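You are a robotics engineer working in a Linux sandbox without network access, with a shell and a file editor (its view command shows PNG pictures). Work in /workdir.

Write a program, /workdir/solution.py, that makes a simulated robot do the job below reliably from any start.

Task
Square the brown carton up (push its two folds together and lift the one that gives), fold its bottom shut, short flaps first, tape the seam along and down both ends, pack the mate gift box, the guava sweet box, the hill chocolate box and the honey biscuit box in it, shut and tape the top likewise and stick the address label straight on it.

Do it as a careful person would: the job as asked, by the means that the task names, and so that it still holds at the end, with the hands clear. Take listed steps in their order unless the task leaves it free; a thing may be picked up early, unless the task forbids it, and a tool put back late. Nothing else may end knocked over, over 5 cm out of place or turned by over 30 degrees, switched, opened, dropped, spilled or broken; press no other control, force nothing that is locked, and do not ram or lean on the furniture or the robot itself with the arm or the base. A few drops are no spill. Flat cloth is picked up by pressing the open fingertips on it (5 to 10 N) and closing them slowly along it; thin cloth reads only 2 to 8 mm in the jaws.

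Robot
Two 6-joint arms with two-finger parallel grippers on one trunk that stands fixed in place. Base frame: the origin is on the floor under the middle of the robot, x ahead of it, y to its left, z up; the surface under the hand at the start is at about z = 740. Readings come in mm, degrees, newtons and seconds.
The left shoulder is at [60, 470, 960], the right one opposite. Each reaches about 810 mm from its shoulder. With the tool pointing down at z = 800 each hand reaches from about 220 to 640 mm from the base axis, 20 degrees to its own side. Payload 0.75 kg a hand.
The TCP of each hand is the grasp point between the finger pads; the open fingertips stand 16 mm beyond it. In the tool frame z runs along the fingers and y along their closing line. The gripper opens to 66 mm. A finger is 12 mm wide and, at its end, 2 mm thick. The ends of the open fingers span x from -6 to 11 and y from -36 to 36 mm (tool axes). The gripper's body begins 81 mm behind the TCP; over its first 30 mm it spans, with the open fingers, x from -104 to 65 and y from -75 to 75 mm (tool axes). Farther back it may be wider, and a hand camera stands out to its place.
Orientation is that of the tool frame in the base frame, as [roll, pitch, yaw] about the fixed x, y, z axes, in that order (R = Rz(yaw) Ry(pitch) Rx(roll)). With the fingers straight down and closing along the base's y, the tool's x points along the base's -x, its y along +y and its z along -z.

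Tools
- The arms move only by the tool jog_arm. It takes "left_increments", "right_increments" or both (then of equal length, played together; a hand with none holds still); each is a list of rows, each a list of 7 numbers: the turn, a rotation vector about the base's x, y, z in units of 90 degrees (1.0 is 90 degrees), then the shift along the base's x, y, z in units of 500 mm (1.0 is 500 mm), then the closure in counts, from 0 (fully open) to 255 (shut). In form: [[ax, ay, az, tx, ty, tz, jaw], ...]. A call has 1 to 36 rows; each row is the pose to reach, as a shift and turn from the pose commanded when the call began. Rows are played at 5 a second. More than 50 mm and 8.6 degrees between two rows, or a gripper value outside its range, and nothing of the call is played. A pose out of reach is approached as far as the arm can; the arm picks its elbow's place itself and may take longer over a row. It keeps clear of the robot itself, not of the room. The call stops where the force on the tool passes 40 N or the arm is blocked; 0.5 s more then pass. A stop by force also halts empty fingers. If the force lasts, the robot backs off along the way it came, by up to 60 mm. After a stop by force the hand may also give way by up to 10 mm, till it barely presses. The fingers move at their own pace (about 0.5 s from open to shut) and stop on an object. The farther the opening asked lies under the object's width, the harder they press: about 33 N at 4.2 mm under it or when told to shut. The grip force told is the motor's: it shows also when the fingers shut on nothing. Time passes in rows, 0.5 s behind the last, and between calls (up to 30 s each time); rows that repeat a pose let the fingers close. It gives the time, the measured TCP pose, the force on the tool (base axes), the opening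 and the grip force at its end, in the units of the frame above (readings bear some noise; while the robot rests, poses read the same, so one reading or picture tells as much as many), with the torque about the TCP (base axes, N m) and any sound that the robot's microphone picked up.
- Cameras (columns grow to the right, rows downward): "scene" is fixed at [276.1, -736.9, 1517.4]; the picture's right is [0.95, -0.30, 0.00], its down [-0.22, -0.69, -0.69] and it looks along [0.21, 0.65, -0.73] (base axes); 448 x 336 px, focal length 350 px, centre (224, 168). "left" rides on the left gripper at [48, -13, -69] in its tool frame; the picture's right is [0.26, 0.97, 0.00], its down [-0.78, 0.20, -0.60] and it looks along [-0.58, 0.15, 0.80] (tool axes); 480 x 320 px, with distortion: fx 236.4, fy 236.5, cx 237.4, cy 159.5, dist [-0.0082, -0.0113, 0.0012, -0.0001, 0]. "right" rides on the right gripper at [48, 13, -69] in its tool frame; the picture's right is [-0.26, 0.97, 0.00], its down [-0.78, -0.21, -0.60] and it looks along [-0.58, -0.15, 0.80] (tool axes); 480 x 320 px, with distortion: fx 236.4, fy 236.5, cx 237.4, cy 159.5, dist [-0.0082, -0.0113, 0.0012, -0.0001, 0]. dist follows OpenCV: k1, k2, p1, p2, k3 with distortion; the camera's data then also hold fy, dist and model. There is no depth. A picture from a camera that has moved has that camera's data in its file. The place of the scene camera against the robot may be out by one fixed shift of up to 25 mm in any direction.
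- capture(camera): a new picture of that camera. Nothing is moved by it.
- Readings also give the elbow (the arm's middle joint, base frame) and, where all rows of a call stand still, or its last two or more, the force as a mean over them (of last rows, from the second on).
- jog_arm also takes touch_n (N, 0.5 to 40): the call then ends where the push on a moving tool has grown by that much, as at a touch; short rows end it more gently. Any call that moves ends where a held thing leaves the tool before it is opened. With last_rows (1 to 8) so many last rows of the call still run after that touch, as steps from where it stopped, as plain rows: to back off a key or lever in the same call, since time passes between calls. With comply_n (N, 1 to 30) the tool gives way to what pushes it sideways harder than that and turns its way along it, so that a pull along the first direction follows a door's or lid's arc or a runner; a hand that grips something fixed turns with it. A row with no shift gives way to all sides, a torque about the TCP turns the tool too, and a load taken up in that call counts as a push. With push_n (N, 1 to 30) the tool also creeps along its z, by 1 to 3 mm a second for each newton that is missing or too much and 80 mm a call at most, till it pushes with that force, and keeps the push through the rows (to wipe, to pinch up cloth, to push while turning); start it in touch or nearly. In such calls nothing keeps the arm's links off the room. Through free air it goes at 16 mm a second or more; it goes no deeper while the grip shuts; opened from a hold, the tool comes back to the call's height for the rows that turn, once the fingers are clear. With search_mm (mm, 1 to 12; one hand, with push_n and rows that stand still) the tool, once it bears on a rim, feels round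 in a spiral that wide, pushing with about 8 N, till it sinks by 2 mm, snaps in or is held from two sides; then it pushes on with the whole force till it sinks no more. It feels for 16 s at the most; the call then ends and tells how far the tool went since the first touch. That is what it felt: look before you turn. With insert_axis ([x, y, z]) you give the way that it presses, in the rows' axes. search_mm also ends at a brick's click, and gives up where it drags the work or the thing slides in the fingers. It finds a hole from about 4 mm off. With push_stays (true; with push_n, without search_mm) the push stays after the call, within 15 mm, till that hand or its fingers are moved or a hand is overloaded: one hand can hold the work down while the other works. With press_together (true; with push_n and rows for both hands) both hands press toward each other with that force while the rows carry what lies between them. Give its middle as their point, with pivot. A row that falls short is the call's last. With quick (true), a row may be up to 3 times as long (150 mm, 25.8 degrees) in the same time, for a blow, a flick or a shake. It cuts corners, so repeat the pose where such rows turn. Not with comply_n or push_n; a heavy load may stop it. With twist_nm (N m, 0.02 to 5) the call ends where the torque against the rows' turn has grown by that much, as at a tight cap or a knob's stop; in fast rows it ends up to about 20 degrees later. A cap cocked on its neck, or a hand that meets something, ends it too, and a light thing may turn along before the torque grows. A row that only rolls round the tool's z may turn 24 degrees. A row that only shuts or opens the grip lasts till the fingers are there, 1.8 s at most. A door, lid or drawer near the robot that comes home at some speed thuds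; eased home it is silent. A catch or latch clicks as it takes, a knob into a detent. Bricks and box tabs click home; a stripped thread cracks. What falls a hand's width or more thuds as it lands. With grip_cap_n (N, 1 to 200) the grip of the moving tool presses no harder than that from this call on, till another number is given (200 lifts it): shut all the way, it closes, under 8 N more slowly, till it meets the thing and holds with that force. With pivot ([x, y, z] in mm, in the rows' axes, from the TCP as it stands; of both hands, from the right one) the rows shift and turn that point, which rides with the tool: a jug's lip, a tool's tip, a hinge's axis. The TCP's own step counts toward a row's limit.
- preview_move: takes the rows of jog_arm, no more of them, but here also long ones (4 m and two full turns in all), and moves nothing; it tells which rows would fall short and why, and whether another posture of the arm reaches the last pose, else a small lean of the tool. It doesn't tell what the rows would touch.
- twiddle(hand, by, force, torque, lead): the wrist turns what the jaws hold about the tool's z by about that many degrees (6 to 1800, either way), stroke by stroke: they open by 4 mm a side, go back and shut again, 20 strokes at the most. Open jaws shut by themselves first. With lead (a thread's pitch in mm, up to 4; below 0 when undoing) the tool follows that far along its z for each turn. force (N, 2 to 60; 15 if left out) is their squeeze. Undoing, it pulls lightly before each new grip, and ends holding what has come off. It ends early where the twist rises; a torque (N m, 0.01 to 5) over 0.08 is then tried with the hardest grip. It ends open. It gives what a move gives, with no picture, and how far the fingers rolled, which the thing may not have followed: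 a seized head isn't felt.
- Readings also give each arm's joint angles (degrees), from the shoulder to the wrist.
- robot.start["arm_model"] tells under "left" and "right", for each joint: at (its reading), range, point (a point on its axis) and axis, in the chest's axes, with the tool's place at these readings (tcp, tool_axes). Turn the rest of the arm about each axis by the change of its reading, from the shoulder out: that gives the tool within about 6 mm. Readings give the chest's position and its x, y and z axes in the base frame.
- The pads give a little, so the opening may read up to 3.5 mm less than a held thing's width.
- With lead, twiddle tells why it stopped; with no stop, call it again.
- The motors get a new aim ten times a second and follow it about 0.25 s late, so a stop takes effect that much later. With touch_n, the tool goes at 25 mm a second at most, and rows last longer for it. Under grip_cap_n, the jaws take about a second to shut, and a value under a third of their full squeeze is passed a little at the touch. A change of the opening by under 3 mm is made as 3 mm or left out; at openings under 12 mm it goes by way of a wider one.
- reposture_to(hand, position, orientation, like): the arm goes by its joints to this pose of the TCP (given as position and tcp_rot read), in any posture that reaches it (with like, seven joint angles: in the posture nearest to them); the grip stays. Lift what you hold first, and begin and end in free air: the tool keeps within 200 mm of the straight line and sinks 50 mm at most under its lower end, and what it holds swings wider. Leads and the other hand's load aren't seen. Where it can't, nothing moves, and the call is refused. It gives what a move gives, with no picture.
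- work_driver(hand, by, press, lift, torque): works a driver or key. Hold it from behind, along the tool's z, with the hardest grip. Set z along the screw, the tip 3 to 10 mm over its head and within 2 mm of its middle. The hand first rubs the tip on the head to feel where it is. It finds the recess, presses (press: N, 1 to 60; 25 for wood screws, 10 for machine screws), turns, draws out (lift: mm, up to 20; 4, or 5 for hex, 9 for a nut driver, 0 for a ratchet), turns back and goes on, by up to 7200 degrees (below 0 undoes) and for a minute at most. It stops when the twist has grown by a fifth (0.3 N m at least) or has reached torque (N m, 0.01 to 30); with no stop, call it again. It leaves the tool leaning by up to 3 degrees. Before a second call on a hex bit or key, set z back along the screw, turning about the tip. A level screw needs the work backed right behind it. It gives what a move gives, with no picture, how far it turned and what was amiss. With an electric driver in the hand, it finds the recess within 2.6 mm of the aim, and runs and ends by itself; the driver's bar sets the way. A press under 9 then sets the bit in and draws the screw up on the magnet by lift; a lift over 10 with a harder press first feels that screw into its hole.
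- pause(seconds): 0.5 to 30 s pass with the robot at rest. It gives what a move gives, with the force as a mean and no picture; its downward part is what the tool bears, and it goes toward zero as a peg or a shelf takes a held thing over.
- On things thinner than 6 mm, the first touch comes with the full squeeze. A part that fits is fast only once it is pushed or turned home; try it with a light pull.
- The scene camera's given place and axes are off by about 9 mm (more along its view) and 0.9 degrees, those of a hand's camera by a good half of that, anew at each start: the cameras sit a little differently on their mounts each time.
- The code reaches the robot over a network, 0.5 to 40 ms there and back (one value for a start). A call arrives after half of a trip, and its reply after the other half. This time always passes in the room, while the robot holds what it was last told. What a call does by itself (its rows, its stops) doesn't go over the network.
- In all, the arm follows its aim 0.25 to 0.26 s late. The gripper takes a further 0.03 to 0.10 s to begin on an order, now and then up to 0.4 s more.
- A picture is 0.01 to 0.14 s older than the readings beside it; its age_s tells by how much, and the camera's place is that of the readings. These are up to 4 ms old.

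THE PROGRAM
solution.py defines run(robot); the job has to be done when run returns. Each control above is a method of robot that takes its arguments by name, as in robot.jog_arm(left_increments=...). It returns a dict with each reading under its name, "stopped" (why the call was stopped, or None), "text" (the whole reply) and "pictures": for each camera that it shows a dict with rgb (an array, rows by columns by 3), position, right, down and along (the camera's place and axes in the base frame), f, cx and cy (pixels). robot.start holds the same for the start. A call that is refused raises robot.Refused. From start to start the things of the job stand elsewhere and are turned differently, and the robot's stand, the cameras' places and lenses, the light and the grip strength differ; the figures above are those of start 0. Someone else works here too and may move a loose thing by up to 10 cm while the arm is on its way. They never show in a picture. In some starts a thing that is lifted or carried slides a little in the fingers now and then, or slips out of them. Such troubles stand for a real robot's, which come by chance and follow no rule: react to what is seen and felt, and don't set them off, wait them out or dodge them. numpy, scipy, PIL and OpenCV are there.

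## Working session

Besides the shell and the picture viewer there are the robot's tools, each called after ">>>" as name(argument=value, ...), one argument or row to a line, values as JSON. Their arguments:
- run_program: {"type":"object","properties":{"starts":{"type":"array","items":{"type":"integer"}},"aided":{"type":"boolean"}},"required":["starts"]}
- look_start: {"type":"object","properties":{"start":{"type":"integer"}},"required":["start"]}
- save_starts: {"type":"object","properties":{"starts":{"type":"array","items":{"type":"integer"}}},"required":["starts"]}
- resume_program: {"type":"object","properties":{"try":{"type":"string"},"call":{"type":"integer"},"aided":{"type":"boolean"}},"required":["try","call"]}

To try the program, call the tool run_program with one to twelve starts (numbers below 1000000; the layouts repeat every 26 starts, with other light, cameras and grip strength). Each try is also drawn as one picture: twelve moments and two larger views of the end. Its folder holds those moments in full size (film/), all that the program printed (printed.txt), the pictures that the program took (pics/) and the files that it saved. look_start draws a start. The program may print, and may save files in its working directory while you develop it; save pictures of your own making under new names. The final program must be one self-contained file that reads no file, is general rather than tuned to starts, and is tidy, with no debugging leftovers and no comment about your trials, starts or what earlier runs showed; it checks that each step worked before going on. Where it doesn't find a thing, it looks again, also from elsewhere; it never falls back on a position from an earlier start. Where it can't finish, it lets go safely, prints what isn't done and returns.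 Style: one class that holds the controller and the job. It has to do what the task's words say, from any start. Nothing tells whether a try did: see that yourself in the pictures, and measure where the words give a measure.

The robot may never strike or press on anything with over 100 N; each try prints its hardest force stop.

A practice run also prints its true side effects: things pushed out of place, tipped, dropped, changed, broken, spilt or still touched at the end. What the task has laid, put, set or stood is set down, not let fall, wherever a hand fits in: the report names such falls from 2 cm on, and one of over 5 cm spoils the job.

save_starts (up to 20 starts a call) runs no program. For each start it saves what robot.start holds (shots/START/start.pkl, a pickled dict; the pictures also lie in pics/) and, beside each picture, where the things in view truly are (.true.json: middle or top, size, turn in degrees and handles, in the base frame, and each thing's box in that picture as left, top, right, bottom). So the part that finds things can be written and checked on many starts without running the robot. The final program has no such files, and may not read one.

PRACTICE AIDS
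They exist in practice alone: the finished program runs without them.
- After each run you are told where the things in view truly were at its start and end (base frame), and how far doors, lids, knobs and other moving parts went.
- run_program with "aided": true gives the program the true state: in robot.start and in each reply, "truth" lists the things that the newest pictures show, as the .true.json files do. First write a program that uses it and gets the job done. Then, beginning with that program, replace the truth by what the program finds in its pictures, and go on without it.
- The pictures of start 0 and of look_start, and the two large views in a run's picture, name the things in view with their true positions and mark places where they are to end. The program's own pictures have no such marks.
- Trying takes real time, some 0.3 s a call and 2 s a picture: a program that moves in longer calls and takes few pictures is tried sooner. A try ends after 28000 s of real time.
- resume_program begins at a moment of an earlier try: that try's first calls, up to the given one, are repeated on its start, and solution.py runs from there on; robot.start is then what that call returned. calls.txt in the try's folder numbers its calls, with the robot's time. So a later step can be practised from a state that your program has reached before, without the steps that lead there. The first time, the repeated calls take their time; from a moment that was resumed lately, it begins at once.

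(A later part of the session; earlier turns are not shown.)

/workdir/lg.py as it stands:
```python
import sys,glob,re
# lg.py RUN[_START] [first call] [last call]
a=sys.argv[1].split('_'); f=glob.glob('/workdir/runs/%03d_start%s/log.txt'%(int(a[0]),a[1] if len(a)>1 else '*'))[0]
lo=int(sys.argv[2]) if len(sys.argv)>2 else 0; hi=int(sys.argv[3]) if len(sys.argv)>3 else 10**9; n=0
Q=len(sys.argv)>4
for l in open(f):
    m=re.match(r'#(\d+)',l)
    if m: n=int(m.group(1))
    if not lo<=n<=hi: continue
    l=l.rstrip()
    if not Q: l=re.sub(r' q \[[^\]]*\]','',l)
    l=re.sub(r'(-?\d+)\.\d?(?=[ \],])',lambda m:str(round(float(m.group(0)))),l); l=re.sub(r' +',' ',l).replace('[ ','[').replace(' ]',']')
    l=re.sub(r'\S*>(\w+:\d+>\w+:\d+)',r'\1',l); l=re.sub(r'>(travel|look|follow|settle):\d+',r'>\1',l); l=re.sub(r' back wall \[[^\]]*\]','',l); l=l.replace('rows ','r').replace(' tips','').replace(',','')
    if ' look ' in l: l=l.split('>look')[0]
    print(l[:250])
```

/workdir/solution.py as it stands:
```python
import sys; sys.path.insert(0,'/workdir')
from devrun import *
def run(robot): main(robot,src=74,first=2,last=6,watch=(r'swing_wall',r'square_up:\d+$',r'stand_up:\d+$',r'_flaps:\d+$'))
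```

View /workdir/runs/075_start0/film.png

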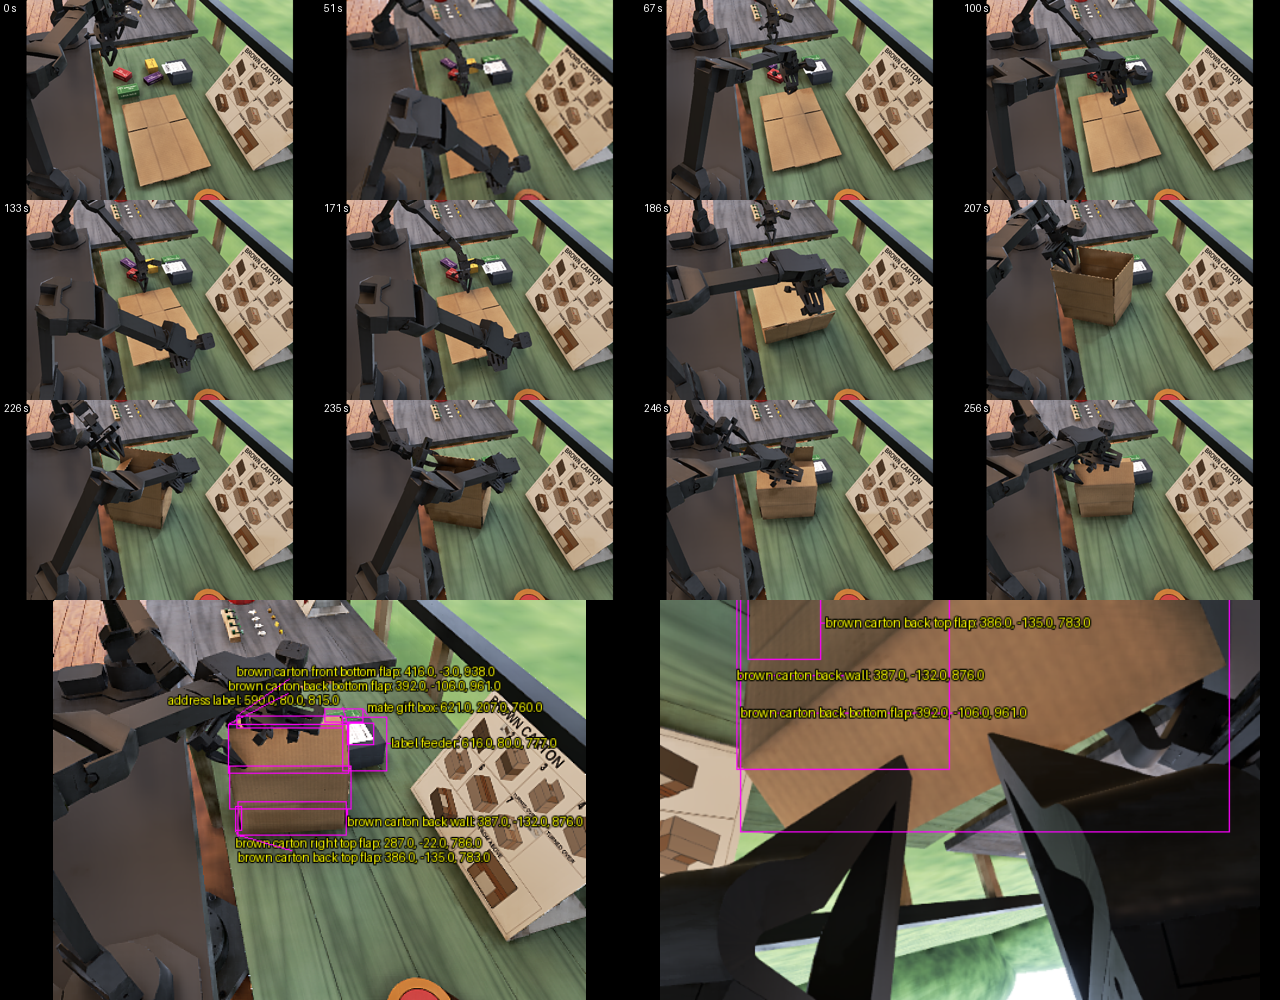

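```bash
cd /workdir; python3 lg.py 75 84 181 | grep -v "^ T\|look\| fit\|travel\|place_flat" | grep -A1 "pinch_folds:98\|square_up:100[3-5]" | grep -v "^--" | cut -c1-140 | head -60; echo; python3 lg.py 75 168 181| cut -c1-150
```

```text
#84 t90 pinch_folds:980>settle r1 | r [402 -406 768] lag [0 0 0] F [3 -2 -4] w 65.9
#85 t91 square_up:997>pinch_folds:982 r4 | r [406 -384 767] lag [-5 16 0] F [3 -11 -2] w 66.0
#86 t94 square_up:1003>swing_wall:990 r10 | r [416 -377 824] lag [-10 23 1] F [-1 -13 -3] w 66.0
 P87 front [400 -117 759] -88 8 bw 178 fbf 0 ftf 0 lbf -0 ltf 0 lw 2 rbf 0 rtf -0 rw 2
#88 t96 square_up:1004 r5 | l [412 5 751] lag [-17 -7 -14] F [4 4 13] w 5.1
 P89 front [409 -114 761] -90 8 bbf 0 btf 0 bw 178 lbf -0 ltf 0 lw 2 rbf 0 rtf -0 rw 2
#90 t98 square_up:1005>swing_wall:990 r12 | r [404 -236 918] lag [0 -2 -1] F [-6 -3 -1] w 65.9
 P91 front [409 -109 742] -91 0 bbf 0 btf 0 bw 178 fbf 0 ftf 0 lbf -0 ltf 0 lw 2 rw 2
#123 t128 pinch_folds:980>settle r1 | r [406 -405 768] lag [-1 0 -1] F [5 -2 -4] w 65.9
#124 t129 square_up:997>pinch_folds:982 r4 | r [410 -384 767] lag [-5 17 0] F [5 -11 -3] w 66.0
#125 t132 square_up:1003>swing_wall:990 r10 | r [418 -376 825] lag [-9 22 0] F [0 -12 -3] w 66.0
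 P126 front [400 -117 759] -88 8 btf 0 bw 178 ftf 0 lbf -0 ltf 0 lw 2 rbf -0 rtf 0 rw 2
#127 t134 square_up:1004 r5 | l [412 4 752] lag [-17 -6 -14] F [5 4 12] w 4.7
 P128 front [410 -115 762] -90 8 bbf 0 btf 0 bw 178 lbf -0 ltf -0 lw 2 rbf -0 rtf 0 rw 2
#129 t136 square_up:1005>swing_wall:990 r12 | r [406 -235 919] lag [0 -3 -1] F [-6 -2 -1] w 65.9
 P130 front [411 -109 742] -90 0 bbf -0 btf 0 bw 178 fbf 0 ftf 0 lbf -0 ltf 0 lw 2 rw 2
#162 t167 pinch_folds:980>settle r1 | r [402 -404 769] lag [1 0 -1] F [0 -1 3] w 66.0
#163 t168 square_up:997>pinch_folds:982 r4 | r [405 -379 767] lag [-3 13 1] F [4 -9 -2] w 66.0
#164 t169 square_up:997>pinch_folds:982 r1 | r [406 -373 767] lag [-4 17 1] F [3 -10 -3] w 66.0
#165 t172 square_up:1003>swing_wall:990 r10 | r [412 -364 823] lag [-7 21 2] F [1 -12 -3] w 66.0
 P166 front [405 -104 758] -89 8 btf 0 bw 178 ftf 0 lbf -0 ltf 0 lw 2 rbf 0 rtf 0 rw 2
#167 t173 square_up:1004 r5 | l [418 8 754] lag [-22 -7 -16] F [7 0 0] w 0.0
 P168 front [405 -103 742] -89 0 btf 0 bw 160 ftf 0 lbf -0 ltf 0 lw 20 rbf 0 rtf 0 rw 20
#169 t176 square_up:1005>swing_wall:990 r12 | r [410 -232 924] lag [-6 5 -7] F [-3 -6 6] w 66.0
 P170 front [407 -113 742] -90 0 bbf -0 btf 0 bw 100 fbf 0 ftf 0 lbf -0 ltf 0 lw 80 rbf 0 rtf 0 rw 80

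#169 t176 square_up:1005>swing_wall:990 r12 | r [410 -232 924] lag [-6 5 -7] F [-3 -6 6] w 66.0
 P170 front [407 -113 742] -90 0 bbf -0 btf 0 bw 100 fbf 0 ftf 0 lbf -0 ltf 0 lw 80 rbf 0 rtf 0 rw 80
#171 t178 square_up:1007>swing_wall:990 r6 | r [410 -203 922] lag [-8 15 -20] F [-9 -14 29] w 66.0
 P172 front [407 -116 742] -90 0 bbf -0 btf 0 bw 89 fbf 0 ftf 0 lbf -0 ltf 0 lw 91 rbf 0 rtf 0 rw 91
#173 t180 square_up:1008 r7 | l [397 146 939] lag [-5 4 -11] F [5 -4 -1] w 0.0
 P174 front [405 -116 742] -89 0 bbf -0 btf 0 bw 82 fbf 0 ftf 0 lbf -0 ltf 0 lw 98 rbf 0 rtf 0 rw 98
#175 t182 square_up:1009>swing_wall:990 r11 | r [408 -82 874] lag [-7 1 -17] F [-8 -12 17] w 66.0
 P176 front [405 -114 742] -89 0 bbf -0 btf 0 bw 45 fbf 0 ftf 0 lbf -0 ltf 1 lw 135 rbf 0 rtf 0 rw 135
#177 t186 square_up:1010>swing_wall:990 r18 | r [404 -310 993] lag [0 -1 2] F [0 0 -4] w 66.0
 P178 front [397 -138 742] -88 0 bbf -0 btf 0 bw 107 ftf 0 lbf -0 ltf 1 lw 73 rbf 0 rtf 0 rw 73
#179 t188 overview:897>travel r5 | l [337 187 1128] lag [-4 4 -10] F [2 0 -2] w 66 | r [340 -339 1114] lag [-5 1 -2] F [0 2 -4] w 66.0
 T front [397 -138 742] -88 0 bbf -0 btf 0 bw 107 fbf 0 lbf -0 ltf 1 lw 73 rbf 0 rtf 0 rw 73
#180 look left overview:898
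#181 look right overview:898
 fit see_tube:916>find_card:907 [351 -8 -87 70] -> [394 -14 -88 73] sd [1 1 0 0] agree 0.66
== step 4 stand it up: call 181 sim 188 wall 520
```

```bash
cd /workdir; python3 lg.py 75 182 250| cut -c1-210
```

```text
#182 t192 stand_up:1035>travel r14 | r [255 -215 918] lag [0 0 0] F [1 2 2] w 66.0
 T front [397 -138 742] -88 0 bbf -0 btf 0 bw 107 fbf 0 lbf -0 ltf 1 lw 73 rbf 0 rtf 0 rw 73
#183 t193 stand_up:1036 r3 | r [301 -196 909] lag [0 1 0] F [-1 -3 4] w 66.0
 P184 front [397 -138 742] -88 0 bbf -0 btf 0 bw 107 fbf 0 lbf -0 ltf 1 lw 73 rbf 0 rtf 0 rw 73
#185 t194 stand_up:1037 r5 | r [301 -195 912] lag [0 0 -1] F [0 -2 4] w 2.5
 P186 front [397 -138 742] -88 0 bbf -3 btf 0 bw 107 fbf 0 lbf -0 ltf 1 lw 73 rbf 0 rtf 0 rw 73
#188 t203 stand_up:1051 r38 | r [295 -151 994] lag [2 -1 0] F [0 1 1] w 2.5
 P189 front [413 -27 880] 150 86 bbf -3 btf 0 bw 104 fbf 0 lbf -0 ltf 1 lw 76 rbf 0 rtf 0 rw 76
#190 t204 stand_up:1053 r4 | r [295 -150 977] lag [2 -2 -4] F [0 1 6] w 2.5
 P191 front [418 -23 877] 150 90 bbf 0 btf 0 bw 104 fbf 0 lbf -0 ltf 1 lw 76 rbf 0 rtf 0 rw 76
#192 t206 stand_up:1054 r1 | r [294 -150 974] lag [3 -2 0] F [0 1 5] w 40.6
 P193 front [418 -22 876] 150 90 bbf 0 btf 0 bw 104 fbf 0 lbf -0 ltf 1 lw 76 rbf 0 rtf 0 rw 76
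#194 t207 stand_up:1055 r3 | r [276 -140 1039] lag [1 0 0] F [0 0 -3] w 40.6
 P195 front [418 -22 876] 150 90 bbf 0 btf 0 bw 104 fbf 0 ftf 1 lbf -0 lw 76 rbf 0 rtf 0 rw 76
#196 t209 overview:897>travel r8 | l [334 191 1122] lag [-1 0 -5] F [5 -3 4] w 66 | r [334 -338 1111] lag [0 0 0] F [5 1 2] w 66.0
 T front [418 -22 876] 150 90 bbf 0 btf 0 bw 104 fbf 0 lbf -0 ltf 1 lw 76 rbf 0 rtf 0 rw 76
#197 look left overview:898
#198 look right overview:898
 fit see_carton:1069>find_card:907 [349 -79 60 -17 0 0 0 0] -> [357 -84 60 -15 0 -1 -3 2] sd [1 1 0 1 8 1 3 2] agree 0.79
== step 5 fold the short bottom flaps: call 198 sim 209 wall 628
#199 t211 fold_short_flaps:1097>travel r6 | l [251 -22 1036] lag [1 1 -1] F [-5 10 -5] w 66 | r [446 -158 1036] lag [2 -1 0] F [-6 -5 -3] w 66.0
 T front [418 -22 876] 150 90 bbf 0 btf 0 bw 104 fbf 0 ftf 1 lbf -0 ltf 1 lw 76 rbf 0 rtf 0 rw 76
#200 t212 <lambda>:1164>fold_short_flaps:1098 r3 | l [244 -31 988] lag [-1 0 1] F [6 -11 2] w 66 | r [453 -153 990] lag [1 0 -1] F [2 -1 3] w 66.0
 P201 front [418 -22 876] 150 90 bbf 0 btf 0 bw 104 fbf 0 ftf 1 lbf -0 ltf 1 lw 76 rbf 0 rtf 0 rw 76
#202 t213 <lambda>:1164>fold_short_flaps:1099 r1 | l [244 -31 987] lag [-2 0 2] F [4 -6 1] w 2 | r [454 -154 989] lag [0 0 0] F [0 -1 3] w 2.3
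 P203 front [417 -22 877] 150 90 bbf 0 btf 0 bw 104 fbf 0 ftf 1 lbf 1 ltf 1 lw 76 rbf 1 rtf 0 rw 76
#204 t216 <lambda>:1164>fold_short_flaps:1106 r9 | l [253 -46 992] lag [0 2 -3] F [-4 10 -5] w 2 | r [465 -166 990] lag [0 -1 -1] F [-7 -4 -2] w 2.3
 P205 front [405 -19 879] 151 90 bbf 0 btf -0 bw 90 fbf 0 ftf 1 lbf 0 ltf 1 lw 90 rbf -0 rtf 0 rw 90
#206 t217 fold_short_flaps:1110>follow r2 | l [262 -52 988] lag [3 1 0] F [3 -10 2] w 13 | r [458 -163 989] lag [-4 4 -1] F [4 1 2] w 12.6
 T front [412 -23 876] 151 90 bbf 0 btf -0 bw 93 fbf 0 ftf 1 lbf 4 ltf 1 lw 87 rbf 4 rtf 0 rw 87
#207 t218 fold_short_flaps:1110>follow r2 | l [269 -58 988] lag [6 2 -2] F [4 -12 3] w 18 | r [448 -159 988] lag [-5 5 -1] F [6 1 4] w 17.9
 T front [413 -25 876] 152 90 bbf 0 btf 0 bw 94 fbf 0 ftf 1 lbf 11 ltf 1 lw 86 rbf 10 rtf 0 rw 86
#208 t218 fold_short_flaps:1110>follow r2 | l [277 -64 987] lag [7 2 -3] F [2 -10 4] w 25 | r [438 -153 985] lag [-4 4 -1] F [-1 -5 3] w 24.6
 T front [413 -26 876] 152 90 bbf 0 btf 1 bw 96 fbf 0 ftf 1 lbf 19 ltf 1 lw 84 rbf 18 rtf 0 rw 84
#209 t220 fold_short_flaps:1110>follow r2 | l [288 -71 984] lag [6 3 -4] F [0 -9 4] w 30 | r [428 -146 982] lag [-5 3 -2] F [5 -2 4] w 30.2
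 T front [414 -26 876] 152 90 bbf -1 btf 0 bw 96 fbf -1 ftf 1 lbf 29 ltf 1 lw 84 rbf 30 rtf 0 rw 84
#210 t220 fold_short_flaps:1110>follow r2 | l [300 -77 977] lag [4 3 -3] F [-1 -8 5] w 37 | r [417 -138 975] lag [-4 2 -1] F [5 -2 4] w 36.9
 T front [414 -25 876] 151 90 bbf -2 btf 0 bw 96 fbf -2 ftf 1 lbf 44 ltf 1 lw 84 rbf 44 rtf 0 rw 84
#211 t222 fold_short_flaps:1110>follow r2 | l [316 -78 965] lag [-3 -1 -1] F [-1 -3 3] w 40 | r [405 -133 964] lag [1 0 1] F [0 -3 3] w 40.3
 T front [414 -23 876] 149 90 bbf -2 btf -0 bw 93 fbf -2 ftf 2 lbf 64 ltf 1 lw 87 rbf 64 rtf 0 rw 87
#212 t223 fold_short_flaps:1110>follow r2 | l [321 -78 954] lag [-7 -2 -3] F [0 -6 4] w 36 | r [402 -129 954] lag [2 -2 -3] F [-4 -6 4] w 36.3
 T front [415 -21 876] 149 90 bbf -2 btf -1 bw 93 fbf -2 ftf 2 lbf 77 ltf 1 lw 87 rbf 77 rtf 0 rw 87
#213 t224 fold_short_flaps:1110>follow r2 | l [321 -77 937] lag [-9 -2 -1] F [3 -10 2] w 32 | r [398 -125 936] lag [7 -7 0] F [-7 -4 2] w 32.0
 T front [414 -20 876] 149 90 bbf -2 btf -1 bw 92 fbf -2 ftf 3 lbf 95 ltf 1 lw 88 rbf 93 rtf 0 rw 88
#214 t224 fold_short_flaps:1110>follow r2 | l [319 -74 924] lag [-9 -3 0] F [2 -3 5] w 32 | r [400 -124 926] lag [8 -9 -2] F [-3 0 5] w 28.5
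 T front [415 -19 876] 149 90 bbf -2 btf -1 bw 92 fbf -2 ftf 3 lbf 102 ltf 1 lw 88 rbf 106 rtf 0 rw 88
#215 t226 <lambda>:1164>fold_short_flaps:1113 r6 | l [313 -79 1034] lag [-1 0 1] F [0 -1 -4] w 29 | r [411 -134 916] lag [5 -4 2] F [-9 -2 1] w 0.0
 P216 front [417 -25 876] 150 90 bbf -2 btf 0 bw 92 fbf -2 ftf 1 lbf 101 ltf 1 lw 88 rbf 53 rtf 0 rw 88
== step 6 fold the long bottom flaps: call 216 sim 226 wall 733
#217 t228 fold_long_flaps:1139>travel r6 | l [284 48 1020] lag [1 1 -1] F [2 1 2] w 65.9
 T front [417 -25 876] 150 90 bbf -2 btf 0 bw 92 fbf -2 ftf 1 lbf 101 ltf 1 lw 88 rbf 53 rtf 0 rw 88
#218 t230 fold_long_flaps:1140 r9 | l [338 16 929] lag [-2 3 -14] F [1 -1 9] w 49.7
 P219 front [417 -25 876] 150 90 bbf -2 btf 0 bw 92 fbf -2 ftf 1 lbf 102 ltf 1 lw 88 rbf 108 rtf 0 rw 88
#220 t231 fold_long_flaps:1142 r2 | l [337 19 927] lag [-3 3 -11] F [2 3 5] w 19.8
 P221 front [416 -23 876] 150 90 bbf -1 btf 0 bw 91 fbf 2 ftf 2 lbf 102 ltf 1 lw 89 rbf 108 rtf 0 rw 89
#222 t234 fold_long_flaps:1142 r5 | l [334 18 934] lag [-1 3 -11] F [0 1 0] w 16 ['stopped in row 5 (left hand): the held thing left the tool; the commanded pose is now the measured one']
 P223 front [412 -23 876] 151 90 bbf -2 btf 1 bw 92 fbf 23 ftf 0 lbf 102 ltf 1 lw 88 rbf 96 rtf 0 rw 88
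#224 t235 fold_long_flaps:1142 r5 | l [332 17 936] lag [-1 3 -11] F [1 1 0] w 13 ['stopped in row 2 (left hand): the held thing left the tool; the commanded pose is now the measured one']
 P225 front [411 -22 878] 151 91 bbf -2 btf -1 bw 91 fbf 29 ftf 0 lbf 103 ltf 1 lw 89 rbf 93 rtf 0 rw 89
#226 t237 fold_long_flaps:1144 r4 | r [445 -162 1010] lag [4 -4 -5] F [-11 -4 -3] w 0.0
 P227 front [411 -22 878] 151 91 bbf -2 btf -0 bw 91 fbf 29 ftf 0 lbf 87 ltf 1 lw 89 rbf 92 rtf 0 rw 89
#228 t238 fold_long_flaps:1145>travel r4 | r [328 -205 1058] lag [4 -6 -6] F [5 3 2] w 30.0
 T front [411 -22 878] 151 91 bbf -2 btf -0 bw 91 fbf 29 ftf 0 lbf 87 ltf 1 lw 89 rbf 92 rtf 0 rw 89
#229 t239 fold_long_flaps:1146 r4 | r [338 -188 994] lag [6 -4 -5] F [-5 -4 -2] w 30.0
 P230 front [411 -22 878] 151 91 bbf 1 btf -0 bw 91 fbf 29 ftf 0 lbf 87 ltf 1 lw 89 rbf 92 rtf 0 rw 89
#231 t240 fold_long_flaps:1147>follow r2 | r [349 -172 992] lag [5 -2 -4] F [-5 -5 -1] w 29.9
 T front [417 -9 876] 160 90 bbf 5 btf -0 bw 91 fbf 26 ftf 1 lbf 87 ltf 1 lw 89 rbf 88 rtf 0 rw 89
#232 t241 fold_long_flaps:1147>follow r2 | r [364 -160 982] lag [0 3 -2] F [-5 -9 0] w 29.8
 T front [424 4 876] 165 90 bbf 10 btf -0 bw 91 fbf 26 ftf 2 lbf 87 ltf 1 lw 89 rbf 89 rtf 0 rw 89
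#233 t242 fold_long_flaps:1147>follow r2 | r [376 -150 967] lag [-4 7 -2] F [-6 -13 3] w 29.6
 T front [432 14 876] 167 90 bbf 15 btf -0 bw 91 fbf 25 ftf 3 lbf 87 lw 89 rbf 89 rtf 0 rw 89
#234 t243 fold_long_flaps:1147>follow r2 | r [381 -137 955] lag [-4 2 -6] F [-5 -13 6] w 29.6
 T front [432 15 876] 167 90 bbf 41 btf -0 bw 91 fbf 25 ftf 3 lbf 87 lw 89 rbf 89 rtf 0 rw 89
#235 t244 fold_long_flaps:1147>follow r2 | r [383 -128 945] lag [-4 -4 -11] F [1 -6 14] w 29.8
 T front [432 15 876] 167 90 bbf 64 btf -0 bw 92 fbf 25 ftf 3 lbf 88 lw 88 rbf 89 rtf 0 rw 88
#236 t246 fold_long_flaps:1149 r7 | l [274 69 994] lag [0 4 -9] F [1 -7 -1] w 43.6
 P237 front [430 18 876] 169 90 bbf 65 btf -1 bw 92 fbf 14 lbf 87 ltf 1 lw 88 rbf 89 rtf 0 rw 88
#238 t249 fold_long_flaps:1150>travel r11 | l [324 2 1053] lag [-2 2 -10] F [-5 5 -2] w 65.7
 T front [430 19 876] 169 90 bbf 65 btf -1 bw 92 fbf 14 lbf 87 ltf 1 lw 88 rbf 89 rtf 0 rw 88
#239 t250 fold_long_flaps:1151 r4 | l [333 -50 1013] lag [1 4 -20] F [-5 8 4] w 65.3
 P240 front [430 19 876] 169 90 bbf 65 btf -1 bw 92 fbf 30 lbf 88 ltf 1 lw 88 rbf 89 rtf 0 rw 88
#241 t251 fold_long_flaps:1152>follow r2 | l [331 -61 1003] lag [-4 3 -23] F [-1 7 6] w 65.4
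 T front [430 19 876] 168 90 bbf 65 btf -1 bw 92 fbf 39 lbf 88 ltf 1 lw 88 rbf 89 rtf 0 rw 88
#242 t252 fold_long_flaps:1152>follow r3 | l [324 -73 978] lag [-3 5 -16] F [0 2 6] w 65.1
 T front [429 25 877] 168 90 bbf 63 btf -5 bw 92 fbf 57 lbf 89 ltf 1 lw 88 rbf 89 rtf 0 rw 88
#243 t253 fold_long_flaps:1152>follow r3 | l [318 -74 946] lag [0 1 -1] F [0 4 4] w 65.3
 T front [425 37 876] 168 90 bbf 55 btf -5 bw 91 fbf 76 lbf 89 ltf 1 lw 89 rbf 89 rtf -0 rw 89
#244 t254 fold_long_flaps:1152>follow r2 | l [316 -78 937] lag [1 4 -8] F [0 5 8] w 65.8
 T front [425 37 876] 168 90 bbf 55 btf -5 bw 91 fbf 77 ftf 4 lbf 89 lw 89 rbf 89 rtf -0 rw 89
#245 t255 fold_long_flaps:1155 r1 | l [316 -82 935] lag [1 7 -24] F [-2 5 6] w 65.7
 P246 front [425 37 876] 168 90 bbf 55 btf -5 bw 91 fbf 76 ftf 4 lbf 89 lw 89 rbf 89 rtf -0 rw 89
#247 t256 fold_long_flaps:1156 r3 | r [374 -126 1007] lag [5 -5 -3] F [0 0 -4] w 30.0
 P248 front [425 38 876] 168 90 bbf 39 btf -5 bw 91 fbf 75 ftf 4 lbf 89 lw 89 rbf 89 rtf -0 rw 89
== end: call 248 sim 256 wall 922 {'jog_arm': 819 'capture': 93}
```

```bash
cd /workdir; grep -h "stopped" runs/075_start0/log.txt | sed 's/.*\[.stopped/stopped/' ; grep -n "stopped\|force" runs/075_start0/calls.txt | head; for r in 019 020 021; do echo == $r; cat runs/${r}_start0/printed.txt | cut -c1-170 | tail -14; done; ls runs | sed -n 50,75p | tr '\n' ' '
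```

```text
stopped in row 6 (right hand): the force on the tool passed its limit at 40 N (the readings are from after the stop); the commanded pose is now the me']
stopped in row 5 (left hand): the held thing left the tool; the commanded pose is now the measured one']
stopped in row 2 (left hand): the held thing left the tool; the commanded pose is now the measured one']
== 019
    ~~~~~^^^^^^^^^^^^^^^^^^^^^^^^^^^^^^^^^^^^^^^^^^^^^^^^^^^^^^^^^^
  File "/workdir/dev.py", line 92, in jgo
    return s.play({h:rows},**kw)
           ~~~~~~^^^^^^^^^^^^^^^
  File "/workdir/dev.py", line 45, in play
    r=s.call('jog_arm',**args,**kw)
  File "/workdir/dev.py", line 23, in call
    r=getattr(s.robot,name)(**kw); s.n+=1; s.note(r)
           ~~~~~~~~~~~~^^
Refused: row 1 steps farther than a row can; nothing moved
== 020
#45  l p [392.8 -66.4 822.4] e [ 2.8 -6.4  2.4] [-4.1 14.9 16.8] F [ 5.5 -9.5 -3.3] w 65.7 q [55 45 73 19 28 -5]
b0 [356.0, -260.0, 914.0] -3.0 89 [428.0, -163.0, 742.0] ['red tape gun'] [-0.01, -0.15, 0.05] 21.7
#47  l p [397.9 -71.6 777.3] e [ 7.9 -1.6 17.3] [-5.1 14.5 18.1] F [-5.1  7.4  4.5] w 65.7 q [56 51 72 22 23 -7]
#48  r p [ 323.6 -263.8 1006.9] e [-10.8  -3.8  -7.4] [-4.5  2.9 -1. ] F [ 0.9 -0.5 -8.1] w 21.7 q [ 12 -14 130  57  60  71]
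b1 [347.0, -264.0, 946.0] -13.0 87 [429.0, -163.0, 742.0] ['red tape gun'] [0.05, 0.06, -0.04] 21.7
#50  r p [ 431.7 -261.4 1010.5] e [-12.7  -1.4  -3.8] [-4.3  2.2 -0.7] F [-6.4 -0.4 -4.9] w 21.7 q [  9   4 108  55  64  71]
b2 [456.0, -261.0, 949.0] -11.0 88 [429.0, -163.0, 742.0] ['red tape gun'] [0.06, 0.07, -0.05] 21.7
#52  r p [ 441.1 -255.7  973.4] e [-3.3  4.3 27.1] [-1.2 -0.2 -1.8] F [-0.2 -0.7 20. ] w 21.8 q [  9   9 113  64  58  60]
b3 [466.0, -253.0, 914.0] -4.0 89 [429.0, -163.0, 742.0] ['red tape gun'] [-0.04, 0.48, 0.14] 21.8
#54  r p [ 408.6 -260.9  970.8] e [ 4.2 -0.9 24.5] [-1.8 -1.7 -2.2] F [ 5.6 -0.4 16.3] w 22.1 q [  9   3 121  65  56  56]
b4 [439.0, -258.0, 915.0] 1.0 90 [429.0, -163.0, 742.0] ['red tape gun'] [0.14, -0.64, 0.05] 22.1
#56  r p [ 348.9 -260.   969.7] e [ 4.5  0.  23.4] [-1.8 -1.8 -2.2] F [ 5.7  0.2 16.4] w 22.2 q [ 12  -7 133  67  53  54]
b5 [380.0, -257.0, 915.0] 1.0 90 [429.0, -163.0, 742.0] ['red tape gun'] [0.16, -0.78, 0.04] 22.2
== 021
p45 [379.0, -250.0, 895.0] 4.0 90 [ 0.4 -0.4  6.3] [-0.01, -0.56, 0.01] 21.7
q45 [320.0, -252.0, 894.0] 4.0 90 [5.2 0.2 0.6] [0.09, -0.67, 0.07] 21.8
r45 [378.0, -254.0, 929.0] 3.0 89 [  0.3   0.8 -10. ] [0.11, 0.24, 0.03] 21.7
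p65 [430.0, -251.0, 913.0] 3.0 90 [-0.4  0.1 13.4] [-0.03, -0.6, 0.02] 21.8
q65 [375.0, -255.0, 911.0] 2.0 90 [4.8 0.3 7.8] [0.14, -0.88, 0.06] 22.6
r65 [426.0, -257.0, 936.0] 2.0 89 [ 0.8  0.4 -8.4] [-0.03, 0.15, -0.09] 21.7
p105 [468.0, -257.0, 876.0] -179.0 90 [ 2.5  0.  10.8] [0.02, 1.32, 0.09] 23.7
q105 [406.0, -261.0, 870.0] -178.0 89 [6.5 1.  6.3] [0.12, 1.32, 0.06] 24.3
r105 [480.0, -261.0, 903.0] -175.0 89 [ 0.7 -0.1 -8.4] [0.1, -0.18, -0.08] 21.7
p125 [474.0, -259.0, 841.0] -179.0 90 [ 0.5 -1.1 11.5] [-0.03, 1.04, 0.11] 22.8
q125 [419.0, -261.0, 841.0] -179.0 90 [ 7.8 -0.4 10.5] [0.05, 0.7, 0.15] 22.8
r125 [485.0, -262.0, 865.0] -177.0 89 [ 0.4  0.2 -8.2] [0.08, -0.29, -0.05] 21.7
049_start13 050_start13 051_start13 052_start13 053_start13 054_start13 055_start13 056_start13 057_start13 058_start13 059_start13 060_start13 061_start13 062_start13 063_start13 064_start13 065_start13 066_start13 067_start13 068_start13 069_start13 070_start11 071_start0 072_start0 072_start4 073_start0 
```

```bash
cd /workdir; for r in 047 048 049 050 051 052 053 054; do echo "== $r $(grep -o 'Dev(robot,([0-9, ]*)' runs/${r}_start13/solution.py) $(wc -l < runs/${r}_start13/solution.py)"; done; cat runs/021_start0/solution.py | cut -c1-200
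```

```text
== 047 Dev(robot,(42,80) 14
== 048 Dev(robot,(47,84) 26
== 049 Dev(robot,(47,84) 26
== 050 Dev(robot,(47,84) 23
== 051 Dev(robot,(49,98) 17
== 052 Dev(robot,(50,105) 22
== 053 Dev(robot,(52,120) 14
== 054 Dev(robot,(53,131) 15
import sys; sys.path.insert(0,'/workdir')
from dev import *
def run(robot):
    d=Dev(robot,(16,25))
    gp=lambda P,e: gunpose(P,e,beta=36)
    d.go('left',d.c('left')+Z*30,quiet=True); d.go('left',(A(390,-70,800),frame(A(0.05,-0.7,-1),y=X),0),hold=2,quiet=True)
    d.go('left',d.c('left')-Z*42,step=10,quiet=True)
    def st(n):
        d.cap('left',n); g=d.truth['red tape gun']; print(n,g['centre'],g['yaw'],g['tilt'],d.F('right'),d.r['right_moment'],d.r['right_grip_width'])
    d.go('right',gp((470,-260,850),80),quiet=True)
    for e,x in ((45,440),(65,440),(105,400),(125,370)):
        d.go('right',gp((x,-260,820),e),quiet=True)
        d.go('right',gp((x,-260,757),e),step=10,hold=3,quiet=True); st('p%d'%e)
        d.go('right',d.c('right')-X*60,step=8,hold=1,quiet=True); st('q%d'%e)
        d.go('right',d.c('right')+X*70,step=8,hold=1,quiet=True)
        d.go('right',d.c('right')+Z*60,step=15,hold=1,quiet=True); st('r%d'%e)
```

```bash
cd /workdir; for r in 013_start24 014_start13 014_start39 014_start65 014_start91; do echo == $r; cat runs/$r/printed.txt | cut -c1-150 | tail -9; done; cat runs/014_start13/solution.py | cut -c1-200;  for r in 050 052 053; do echo == $r; cat runs/${r}_start13/solution.py | cut -c1-230; cat runs/${r}_start13/printed.txt | cut -c1-200; done
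```

```text
== 013_start24
#30  r p [ 333.9 -139.4  924.1] e [-1.1 -5.4 -4.8] [-0.6  0.7 -0.2] F [-3.8 -3.1 -1. ] w 66.1 q [ 40   9 111  33  47  17]
  carton [341.0, -98.0, 742.0] yaw -84.0 tilt 0 bbf 0 btf 0 bw 178 fbf 0 ftf -0 lbf 0 ltf 0 lw 2 rtf 0
   ['stops so far: 1']
#32  r p [331.8 -83.1 889.2] e [-0.3 -5.1 -6.1] [-1.   0.3 -0.1] F [-3.8 -4.4 -0.2] w 66.1 q [49 20 98 18 49 36]
  carton [341.0, -98.0, 742.0] yaw -84.0 tilt 0 bbf 0 btf 0 bw 178 fbf 0 ftf -0 lbf 0 ltf 0 lw 2 rtf 0
   ['stops so far: 1']
#34  r p [ 330.6 -176.4  977.6] e [-1.5  1.6 -7.7] [-1.   0.8  0.1] F [ 4.4  4.8 -0.1] w 66.1 q [ 40   3 105  18  63  30]
  carton [341.0, -98.0, 742.0] yaw -84.0 tilt 0 bbf 0 btf 0 bw 178 fbf 0 ftf -0 lbf 0 ltf 0 lw 2 rtf 0
  carton [341.0, -98.0, 742.0] yaw -84.0 tilt 0 bbf 0 btf 0 bw 178 fbf 0 ftf -0 lbf 0 ltf 0 lw 2 rtf 0
== 014_start13
tip [416.9  63.7 744.6] [-0.1 -2.2 -1. ]
tip [ 418.1 -366.2  742.5] [0.4 0.3 2. ]
set [417.2  64.1 747. ] [ 417.9 -365.2  751.4]
touch L [423.9  71.2 747.4] [-1.8  8.3  5.9] R [ 422.6 -341.5  751.2] [-3.6 -9.8 -0.7] e [  0.2 -16.8  -4.8] lw 2.0 z 742.0
lift L [424.6  71.9 747.6] [-1.7  7.6  1.4] R [ 422.7 -340.   771.3] [ 0.2 -7.8 -4.4] e [  0.5 -15.3  -9.7] lw 3.2 z 747.0
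push L [425.2  72.3 747.4] [-1.9  7.9  2.8] R [ 423.3 -338.1  771.8] [ -0.3 -10.9  -3.7] e [  1.3 -19.3  -9.2] lw 9.1 z 742.0
== 014_start39
tip [421.6  66.4 744.8] [ 0.6 -1.6 -0.6]
tip [ 418.1 -367.4  742.6] [ 0.  -1.1  2.1]
set [421.6  67.1 745.3] [ 417.7 -366.2  751.3]
touch L [426.7  72.4 744.9] [-3.6  7.1  3.3] R [ 421.8 -340.4  751.4] [-3.3 -9.  -0.2] e [ -0.4 -14.2  -5.6] lw 2.0 z 742.0
lift L [426.7  72.7 744.8] [-4.1  7.7  2.3] R [ 421.4 -339.3  771.8] [-0.1 -7.1 -4.7] e [ -0.5 -13.  -10.3] lw 2.0 z 748.0
push L [426.9  73.1 745. ] [-4.5  8.4  4. ] R [ 423.1 -338.7  772.4] [ -0.5 -10.4  -3.5] e [  1.4 -18.4  -9.7] lw 2.0 z 748.0
push L [427.4  73.7 745. ] [-4.5  9.2  4.5] R [ 425.4 -337.   773.3] [ -1.9 -12.3  -2.6] e [  3.6 -22.5  -8.9] lw 9.4 z 742.0
== 014_start65
tip [421.1  66.5 744.8] [-0.8 -0.2 -0.2]
tip [ 418.4 -366.5  742.5] [ 0.5 -0.4  0.6]
set [421.2  66.9 746.8] [ 417.5 -365.3  748.5]
touch L [428.8  74.8 746.6] [-1.1  6.4  0. ] R [ 422.2 -338.2  749.1] [-1.9 -7.1 -1.4] e [ -0.9 -12.6  -5.8] lw 2.0 z 742.0
lift L [429.   75.  746.5] [-1.5  6.4 -0.2] R [ 422.8 -337.1  770.8] [ 0.7 -6.2 -5.1] e [ -0.  -11.5  -9.1] lw 2.0 z 748.0
push L [431.2  77.1 746.5] [-1.3  7.4  0.1] R [ 422.8 -334.7  771.4] [-0.8 -8.7 -3.7] e [  0.1 -15.   -8.5] lw 2.0 z 748.0
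push L [433.4  79.4 746.3] [-0.8  8.2  0.5] R [ 424.4 -331.9  771.9] [ -1.1 -10.   -3. ] e [  1.6 -18.1  -8.1] lw 6.8 z 744.0
== 014_start91
lift L [421.9  69.7 748.6] [-2.2  3.1  0.4] R [ 409.1 -328.2  774. ] [-0.1 -0.1 -4.9] e [-11.2  -0.5  -6.6] lw 2.0 z 742.0
push L [422.   69.5 748.8] [-2.5  3.2  1. ] R [ 408.3 -324.   774.2] [ 0.3 -0.9 -3.8] e [-11.9  -2.3  -6.4] lw 2.0 z 742.0
push L [422.   69.3 748.9] [-2.4  3.   1. ] R [ 408.  -317.   774.9] [-0.6 -1.1 -2.5] e [-12.2  -1.3  -5.7] lw 2.0 z 742.0
push L [422.1  68.9 748.7] [-1.9  3.   0.8] R [ 408.8 -311.9  775.9] [-1.1 -1.  -2.6] e [-11.5  -2.2  -4.7] lw 2.0 z 742.0
push L [422.1  68.8 748.8] [-2.1  2.8  0. ] R [ 409.1 -306.   776.7] [-1.7 -1.3 -1.7] e [-11.3  -2.3  -3.9] lw 2.0 z 742.0
push L [422.2  68.6 748.9] [-2.   2.2  0.4] R [ 409.1 -300.2  776.9] [-1.7 -1.1 -1.3] e [-11.3  -2.5  -3.7] lw 2.0 z 742.0
push L [422.2  68.5 749. ] [-1.2  2.1  0.4] R [ 408.8 -294.1  777.8] [-2.  -0.8 -0.6] e [-11.6  -2.4  -2.8] lw 2.0 z 742.0
push L [422.2  68.4 749.1] [-1.7  2.2  0.7] R [ 409.2 -288.5  778.9] [-3.  -1.5  0.2] e [-11.3  -2.8  -1.7] lw 2.0 z 742.0
push L [422.3  68.2 749. ] [-1.5  2.2  0.6] R [ 410.2 -282.5  780.1] [-3.9 -1.7  1.1] e [-10.5  -2.8  -0.5] lw 2.0 z 742.0
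import sys; sys.path.insert(0,'/workdir')
from dev import *
def tilt(t): return frame(A(0,np.sin(np.radians(t)),-np.cos(np.radians(t))),Y)
def run(robot):
    d=Dev(robot); k=startno()//26
    hL,hR=[(2,8.5),(0,8.5),(2,6),(2,11)][k%4]
    o=A(417,53,0); W=lambda x,y,z:o+A(x,y,z)
    RL=tilt(-35); RR=tilt(35)
    tipL=A(0,33,16); tipR=A(0,-33,16)
    d.play({'right':d.jpath('right',W(2,-424,790)-RR@tipR,RR,0),'left':d.jpath('left',W(3,10,790)-RL@tipL,RL,0)},quiet=True)
    d.both([d.c('left')-Z*32],[d.c('right')-Z*32],step=10,quiet=True)
    g={}
    for h,t,R,up in (('left',tipL,RL,hL),('right',tipR,RR,hR)):
        d.touch(h,-Z); p=d.tip(h,t); print('tip',p,d.F(h)); p[2]+=up; g[h]=(p-R@t,R)
        d.go(h,d.c(h)+Z*(up+2),quiet=True)
    d.settle(g,rot=False,tol=1,n=6)
    print('set',d.tip('left',tipL),d.tip('right',tipR))
    def st(tag):
        d.cap('scene'); c=d.truth['brown carton']
        print(tag,'L',d.tip('left',tipL),d.F('left'),'R',d.tip('right',tipR),d.F('right'),'e',d.pose('right')[0]-d.c('right'),'lw',d.ang('left wall'),'z',c['centre'][2])
    d.go('right',d.c('right')+Y*42,step=8,quiet=True); st('touch')
    d.go('right',d.c('right')+Z*25,step=8,quiet=True); st('lift')
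    for i in range(8):
        r=d.go('right',d.c('right')+Y*6,hold=2,quiet=True); st('push')
        if r['stopped'] or d.ang('left wall')>5 or np.linalg.norm(d.F('right'))>35: break
== 050
import sys; sys.path.insert(0,'/workdir')
from dev import *
def run(robot):
    d=Dev(robot,(47,84))
    c,n=A(371.5,-71,927),Rz(-5)@X; l=np.cross(Z,n)
    d.both(*[[d.c(h)+Z*70-SIDE[h]*Y*60] for h in SIDE],quiet=True)
    d.go('left',d.c('left')+Y*150,quiet=True)
    G=lambda c,n,back=0: flappose(c-87*n,-n,0,18,r=66,dl=20,back=back,cam=1)
    d.jgo('right',*G(c,n,80),0,quiet=True); d.go('right',G(c,n),step=25,quiet=True); d.grip('right',255)
    c2=A(376,-100,930)
    d.go('right',*[G(c+(c2-c)*k/5,Rz(-5+50*k/5)@X) for k in range(1,6)],step=15,turn=5,hold=1,quiet=True); d.grip('right',0,quiet=True)
    d.go('right',G(c2,Rz(45)@X,90),quiet=True); d.state('moved',pic='a0')
    try: c,l,n=standing(d)
    except Exception: c,l=c2*A(1,1,0),Rz(45)@Y
    n=np.cross(l,Z); c=c+927*Z; print(c,l)
    def P(h,rho,w,**k):
        out=-SIDE[h]*n
        return pliers(c+87*out,out,-SIDE[h]*l,rho,w,**k)
    d.go('right',d.c('right')+A(60,-120,30),quiet=True)
    d.play({h:d.jpath(h,*P(h,25,66,dz=90,ds=70,u=35)) for h in SIDE},quiet=True)
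    d.both(*[[P(h,20,66,dz=45,ds=25,u=38),P(h,18,66,dz=30,u=38),P(h,18,66,dz=-15,u=42)] for h in SIDE],step=20); d.state('down',pic='a1')
    for k,(rho,w,u) in enumerate(((30,58,47),(45,40,52),(60,20,52),(72,9,50))):
        d.both(*[[P(h,rho,w,dz=-15,u=u)] for h in SIDE],step=15,turn=4,quiet=k<2); d.state('%d'%rho,pic='a%d'%(k+2))
#89  r p [287.2 -82.2 994.8] e [4.1 1.1 1.8] [0.5 1.6 0.5] F [ 0.3 -0.5  3.4] w 2.5 q [ 55   8  94  12  63 -34]
#93 moved back [445.0, -46.0, 876.0] None None bbf 0 btf 1 bw 92 fbf 2 lbf 77 ltf -0 lw 88 rbf 74 rtf -0 rw 88
[ 379.5 -102.8  927. ] [-0.7  0.7  0. ]
#96  l p [380.6  21.6 940.7] e [ 2.7 -1.6 12.2] [-1.6  0.2 -0.9] F [-0.2  1.2  4.9] w 65.5 q [ 57  17 108 -80   7  65]
#96  r p [ 386.6 -225.6  945. ] e [ 5.5  3.1 16.5] [2.3 0.7 0.7] F [-0.5 -4.1 17. ] w 64.4 q [  16   28   90   47   94 -107]
#97 down front [316.0, -158.0, 876.0] -47.0 90 bbf 0 bw 92 fbf 0 lbf 108 ltf -0 lw 88 rbf 108 rtf -0 rw 88
#99 30 front [319.0, -155.0, 876.0] -48.0 90 bbf 5 bw 92 fbf 5 lbf 105 ltf -0 lw 88 rbf 104 rtf -0 rw 88
#101 45 front [323.0, -159.0, 876.0] -44.0 90 bbf 23 bw 92 fbf 26 lbf 104 ltf -0 lw 88 rbf 104 rtf -0 rw 88
#102  l p [367.3  14.7 933.7] e [24.4 19.5  5.2] [-0.9  2.1  3.1] F [ 0.8 11.1  6.2] w 21.6 q [ 70  24 100 -80  42  37]
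#102  r p [ 417.5 -201.   943.2] e [ 1.4 -0.3 14.7] [2.9 1.1 0.6] F [-12.9  -8.2  15.7] w 20.9 q [ 21  50  54  45 121 -59]
#103 60 front [337.0, -165.0, 876.0] -33.0 90 bbf 34 btf 6 bw 92 fbf 34 lbf 98 lw 88 rbf 115 rtf -0 rw 88
#104  l p [366.9  14.5 932.9] e [27.7 20.9  9.5] [-4.7  3.6  5.4] F [ 1.3 12.1 10.5] w 20.9 q [ 72  27  98 -82  49  35]
#104  r p [ 421.9 -198.5  942.4] e [ 2.1  0.6 19. ] [ 6.9 -2.   1.3] F [-12.3 -10.7  15.1] w 20.2 q [ 22  55  46  47 127 -50]
#105 72 front [339.0, -165.0, 876.0] -32.0 90 bbf 41 btf 7 bw 92 fbf 41 lbf 141 lw 88 rbf 159 rtf -0 rw 88
== 052
import sys; sys.path.insert(0,'/workdir')
from dev import *
def run(robot):
    d=Dev(robot,(50,105)); d.lax=1
    c,n=A(387,-93,927),Rz(58)@X; l=np.cross(Z,n)
    d.call('pause',seconds=3)
    d.cmd={h:d.pose(h) for h in SIDE}
    def P(h,rho,w,**k):
        out=-SIDE[h]*n
        return pliers(c+87*out,out,-SIDE[h]*l,rho,w,**k)
    d.both(*[[(d.c(h)+Z*6,None,120),(d.c(h)+Z*20-SIDE[h]*l*45,P(h,45,40,gam=50)[1],60),(d.c(h)+Z*50-SIDE[h]*l*55,P(h,30,40,gam=30)[1]),(d.c(h)+Z*110-SIDE[h]*l*45-Y*40*(h=="right"),P(h,10,40,gam=15)[1])] for h in SIDE],step=15,quie
    if 'dry' not in os.getcwd(): c,l,n=standing(d); n=np.cross(l,Z); c=c+927*Z
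    print(c,l)
    def W(h,a,w,**k):
        out=-SIDE[h]*n
        return wipe(c+87*out,out,-SIDE[h]*l,a,w,gam=20,x=-SIDE[h]*l,**k)
    d.play({h:d.jpath(h,*W(h,5,60,back=70,tau=25,ds=20)) for h in SIDE},quiet=True)
    d.both(*[[W(h,5,60,back=b,tau=25,ds=10) for b in (40,0)] for h in SIDE],step=20,quiet=True); d.state('in',pic='b0')
    off=None
    for k,seq in enumerate([((20,55),(32,50)),((46,44),(60,40)),((75,36),(90,36),)]):
        off=d.follow({h:[W(h,a,w,tau=25,r=60,ds=5+a/2.2) for a,w in seq] for h in SIDE},off,log=True,gain=0.5,fmax=26); d.state('%d'%seq[-1][0],pic='b%d'%(k+1))
        if not off: break
   ['right hand out of reach, approached as far as the arm can: row 2 (row 2: joint 5 at its end (1 is at the shoulder); short by 13.0 mm and 7.0 degrees)']
#108 out front [339.0, -167.0, 876.0] -31.0 90 bbf 30 bw 92 fbf 30 lbf 117 ltf -0 lw 88 rbf 117 rtf -0 rw 88
[386.  -94.2 927. ] [-0.9  0.5  0. ]
  STOP stopped in row 3 (right hand): the force on the tool passed its limit at 50 N (the readings are from after the stop); the commanded pose is now the measured one
#111 in front [340.0, -172.0, 876.0] -30.0 90 bbf 19 btf 1 bw 92 fbf 20 lbf 95 ltf -0 lw 88 rbf 96 rw 88
   #112 l miss [5.5 3.4 1.7] off [-2.8 -1.7 -0.8] F [ 2.  -1.8  2. ]
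   #112 r miss [-0.3 -3.7 -1.8] off [0.2 1.9 0.9] F [-5.6 -4.5 -1.7]
   #113 l miss [13.1  7.4 -6.3] off [-9.3 -5.4  2.3] F [ 8.7 -7.1  4.3]
   #113 r miss [-1.7 -2.  -1.3] off [1.  2.8 1.5] F [-8.3 -6.4 -0.3]
#114 32 front [347.0, -169.0, 876.0] -28.0 90 bbf 27 btf 2 bw 92 lbf 88 ltf -0 lw 88 rbf 93 rtf -0 rw 88
   #115 l miss [18.2 10.1 -1.1] off [-18.4 -10.4   2.9] F [10.9 -5.3  6.7]
   #115 r miss [-2.8 -0.1  1.8] off [2.4 2.9 0.7] F [-8.6 -7.4  3.4]
   #116 l miss [14.7  6.8  5.5] off [-25.8 -13.8   0.1] F [10.1 -3.4  7.6]
   #116 r miss [-2.   1.1  1.7] off [ 3.4  2.3 -0.2] F [-8.4 -6.   4.4]
#117 60 front [363.0, -179.0, 876.0] -19.0 90 bbf 46 btf -0 bw 89 fbf 58 lbf 88 lw 91 rbf 93 rtf -0 rw 91
   #118 l miss [18.9  6.1 20.7] off [-35.2 -16.9 -10.2] F [11.7 -2.1 13.6]
   #118 r miss [-3.4  3.6  1.7] off [ 5.1  0.5 -1. ] F [-8.2 -4.6  3.8]
   #119 l miss [24.1  1.1 36.6] off [-36.7 -13.6 -22.2] F [15.4 -5.2 25.8]
   #119 r miss [-2.4  4.6  3.8] off [ 6.3 -1.7 -2.9] F [-5.7 -2.9  6.6]
   follow ended
#120 90 back [411.0, -22.0, 876.0] None None bbf 45 btf -6 bw 88 fbf 90 lbf 90 ltf -0 lw 92 rbf 93 rtf -0 rw 92
== 053
import sys; sys.path.insert(0,'/workdir')
from dev import *
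def run(robot):
    d=Dev(robot,(52,120)); d.lax=1
    c,n=A(386,-105,927),Rz(71)@X; l=np.cross(Z,n)
    def W(h,a,w,**k):
        out=-SIDE[h]*n
        return wipe(c+87*out,out,-SIDE[h]*l,a,w,gam=20,x=-SIDE[h]*l,**k)
    h='left'
    d.go(h,(d.pose(h)[0]+Z*5,d.pose(h)[1],0),W(h,35,66,tau=25,r=64,ds=60),step=15); d.state('open',pic='a0')
    off=d.follow({h:[W(h,a,66,tau=t,r=62,ds=65,dz=dz) for a,t,dz in ((50,20,0),(65,15,0),(80,5,0),(90,0,-2),(90,0,-4))]},log=True,gain=0.5,fmax=22); d.state('shut',pic='a1')
    d.go('right',(d.c('right')+Z*30,None,0),d.c('right')+A(0,-150,120)); d.state('free',pic='a2')
    d.cap('left','a3')
    print(d.truth)
#121  l p [344.6 -48.3 989.6] e [ 10.5   8.  -19.3] [3.  1.6 1.7] F [ 1.   2.5 -3.8] w 66.0 q [59 30 65  7 58 44]
#122 open front [366.0, -191.0, 876.0] -15.0 90 bbf 32 btf -1 bw 89 fbf 90 ftf 2 lbf 90 lw 91 rbf 93 rtf -0 rw 91
   #123 l miss [10.8  9.  -1.3] off [-5.4 -4.5  0.7] F [-2.8 12.  -1.6]
   #124 l miss [11.2  7.2  2.1] off [-11.   -8.1  -0.4] F [-2.9 14.1  0.9]
   #125 l miss [11.9  5.3  9.3] off [-17.  -10.7  -5.1] F [-2.3 15.6  4.9]
   #126 l miss [13.4  3.8 20.9] off [-23.7 -12.6 -15.5] F [-0.7 12.8 15.9]
   #127 l miss [12.6  3.2 22. ] off [-30.  -14.2 -26.5] F [ 4.4  0.3 25.4]
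   follow ended
#128 shut front [369.0, -196.0, 876.0] -13.0 90 bbf 64 bw 89 fbf 90 ftf 3 lbf 90 ltf -0 lw 91 rbf 93 rtf -0 rw 91
#129  r p [ 427.1 -283.2 1059.6] e [  1.2   1.6 -10. ] [0.4 1.4 0.3] F [-0.2  0.8 -3.8] w 66.0 q [  12    6   88   32   84 -144]
#130 free front [370.0, -198.0, 877.0] -10.0 90 bbf 87 btf -4 bw 89 fbf 90 lbf 90 ltf -0 lw 91 rbf 93 rw 91
{'brown carton': {'name': 'brown carton', 'centre': [370.0, -198.0, 877.0], 'size': [240.0, 101.0, 4.0], 'yaw': -10.0, 'tilt': 90, 'foot_top_z': [826.0, 929.0]}, 'mate gift box': {'name': 'mate gift b
```

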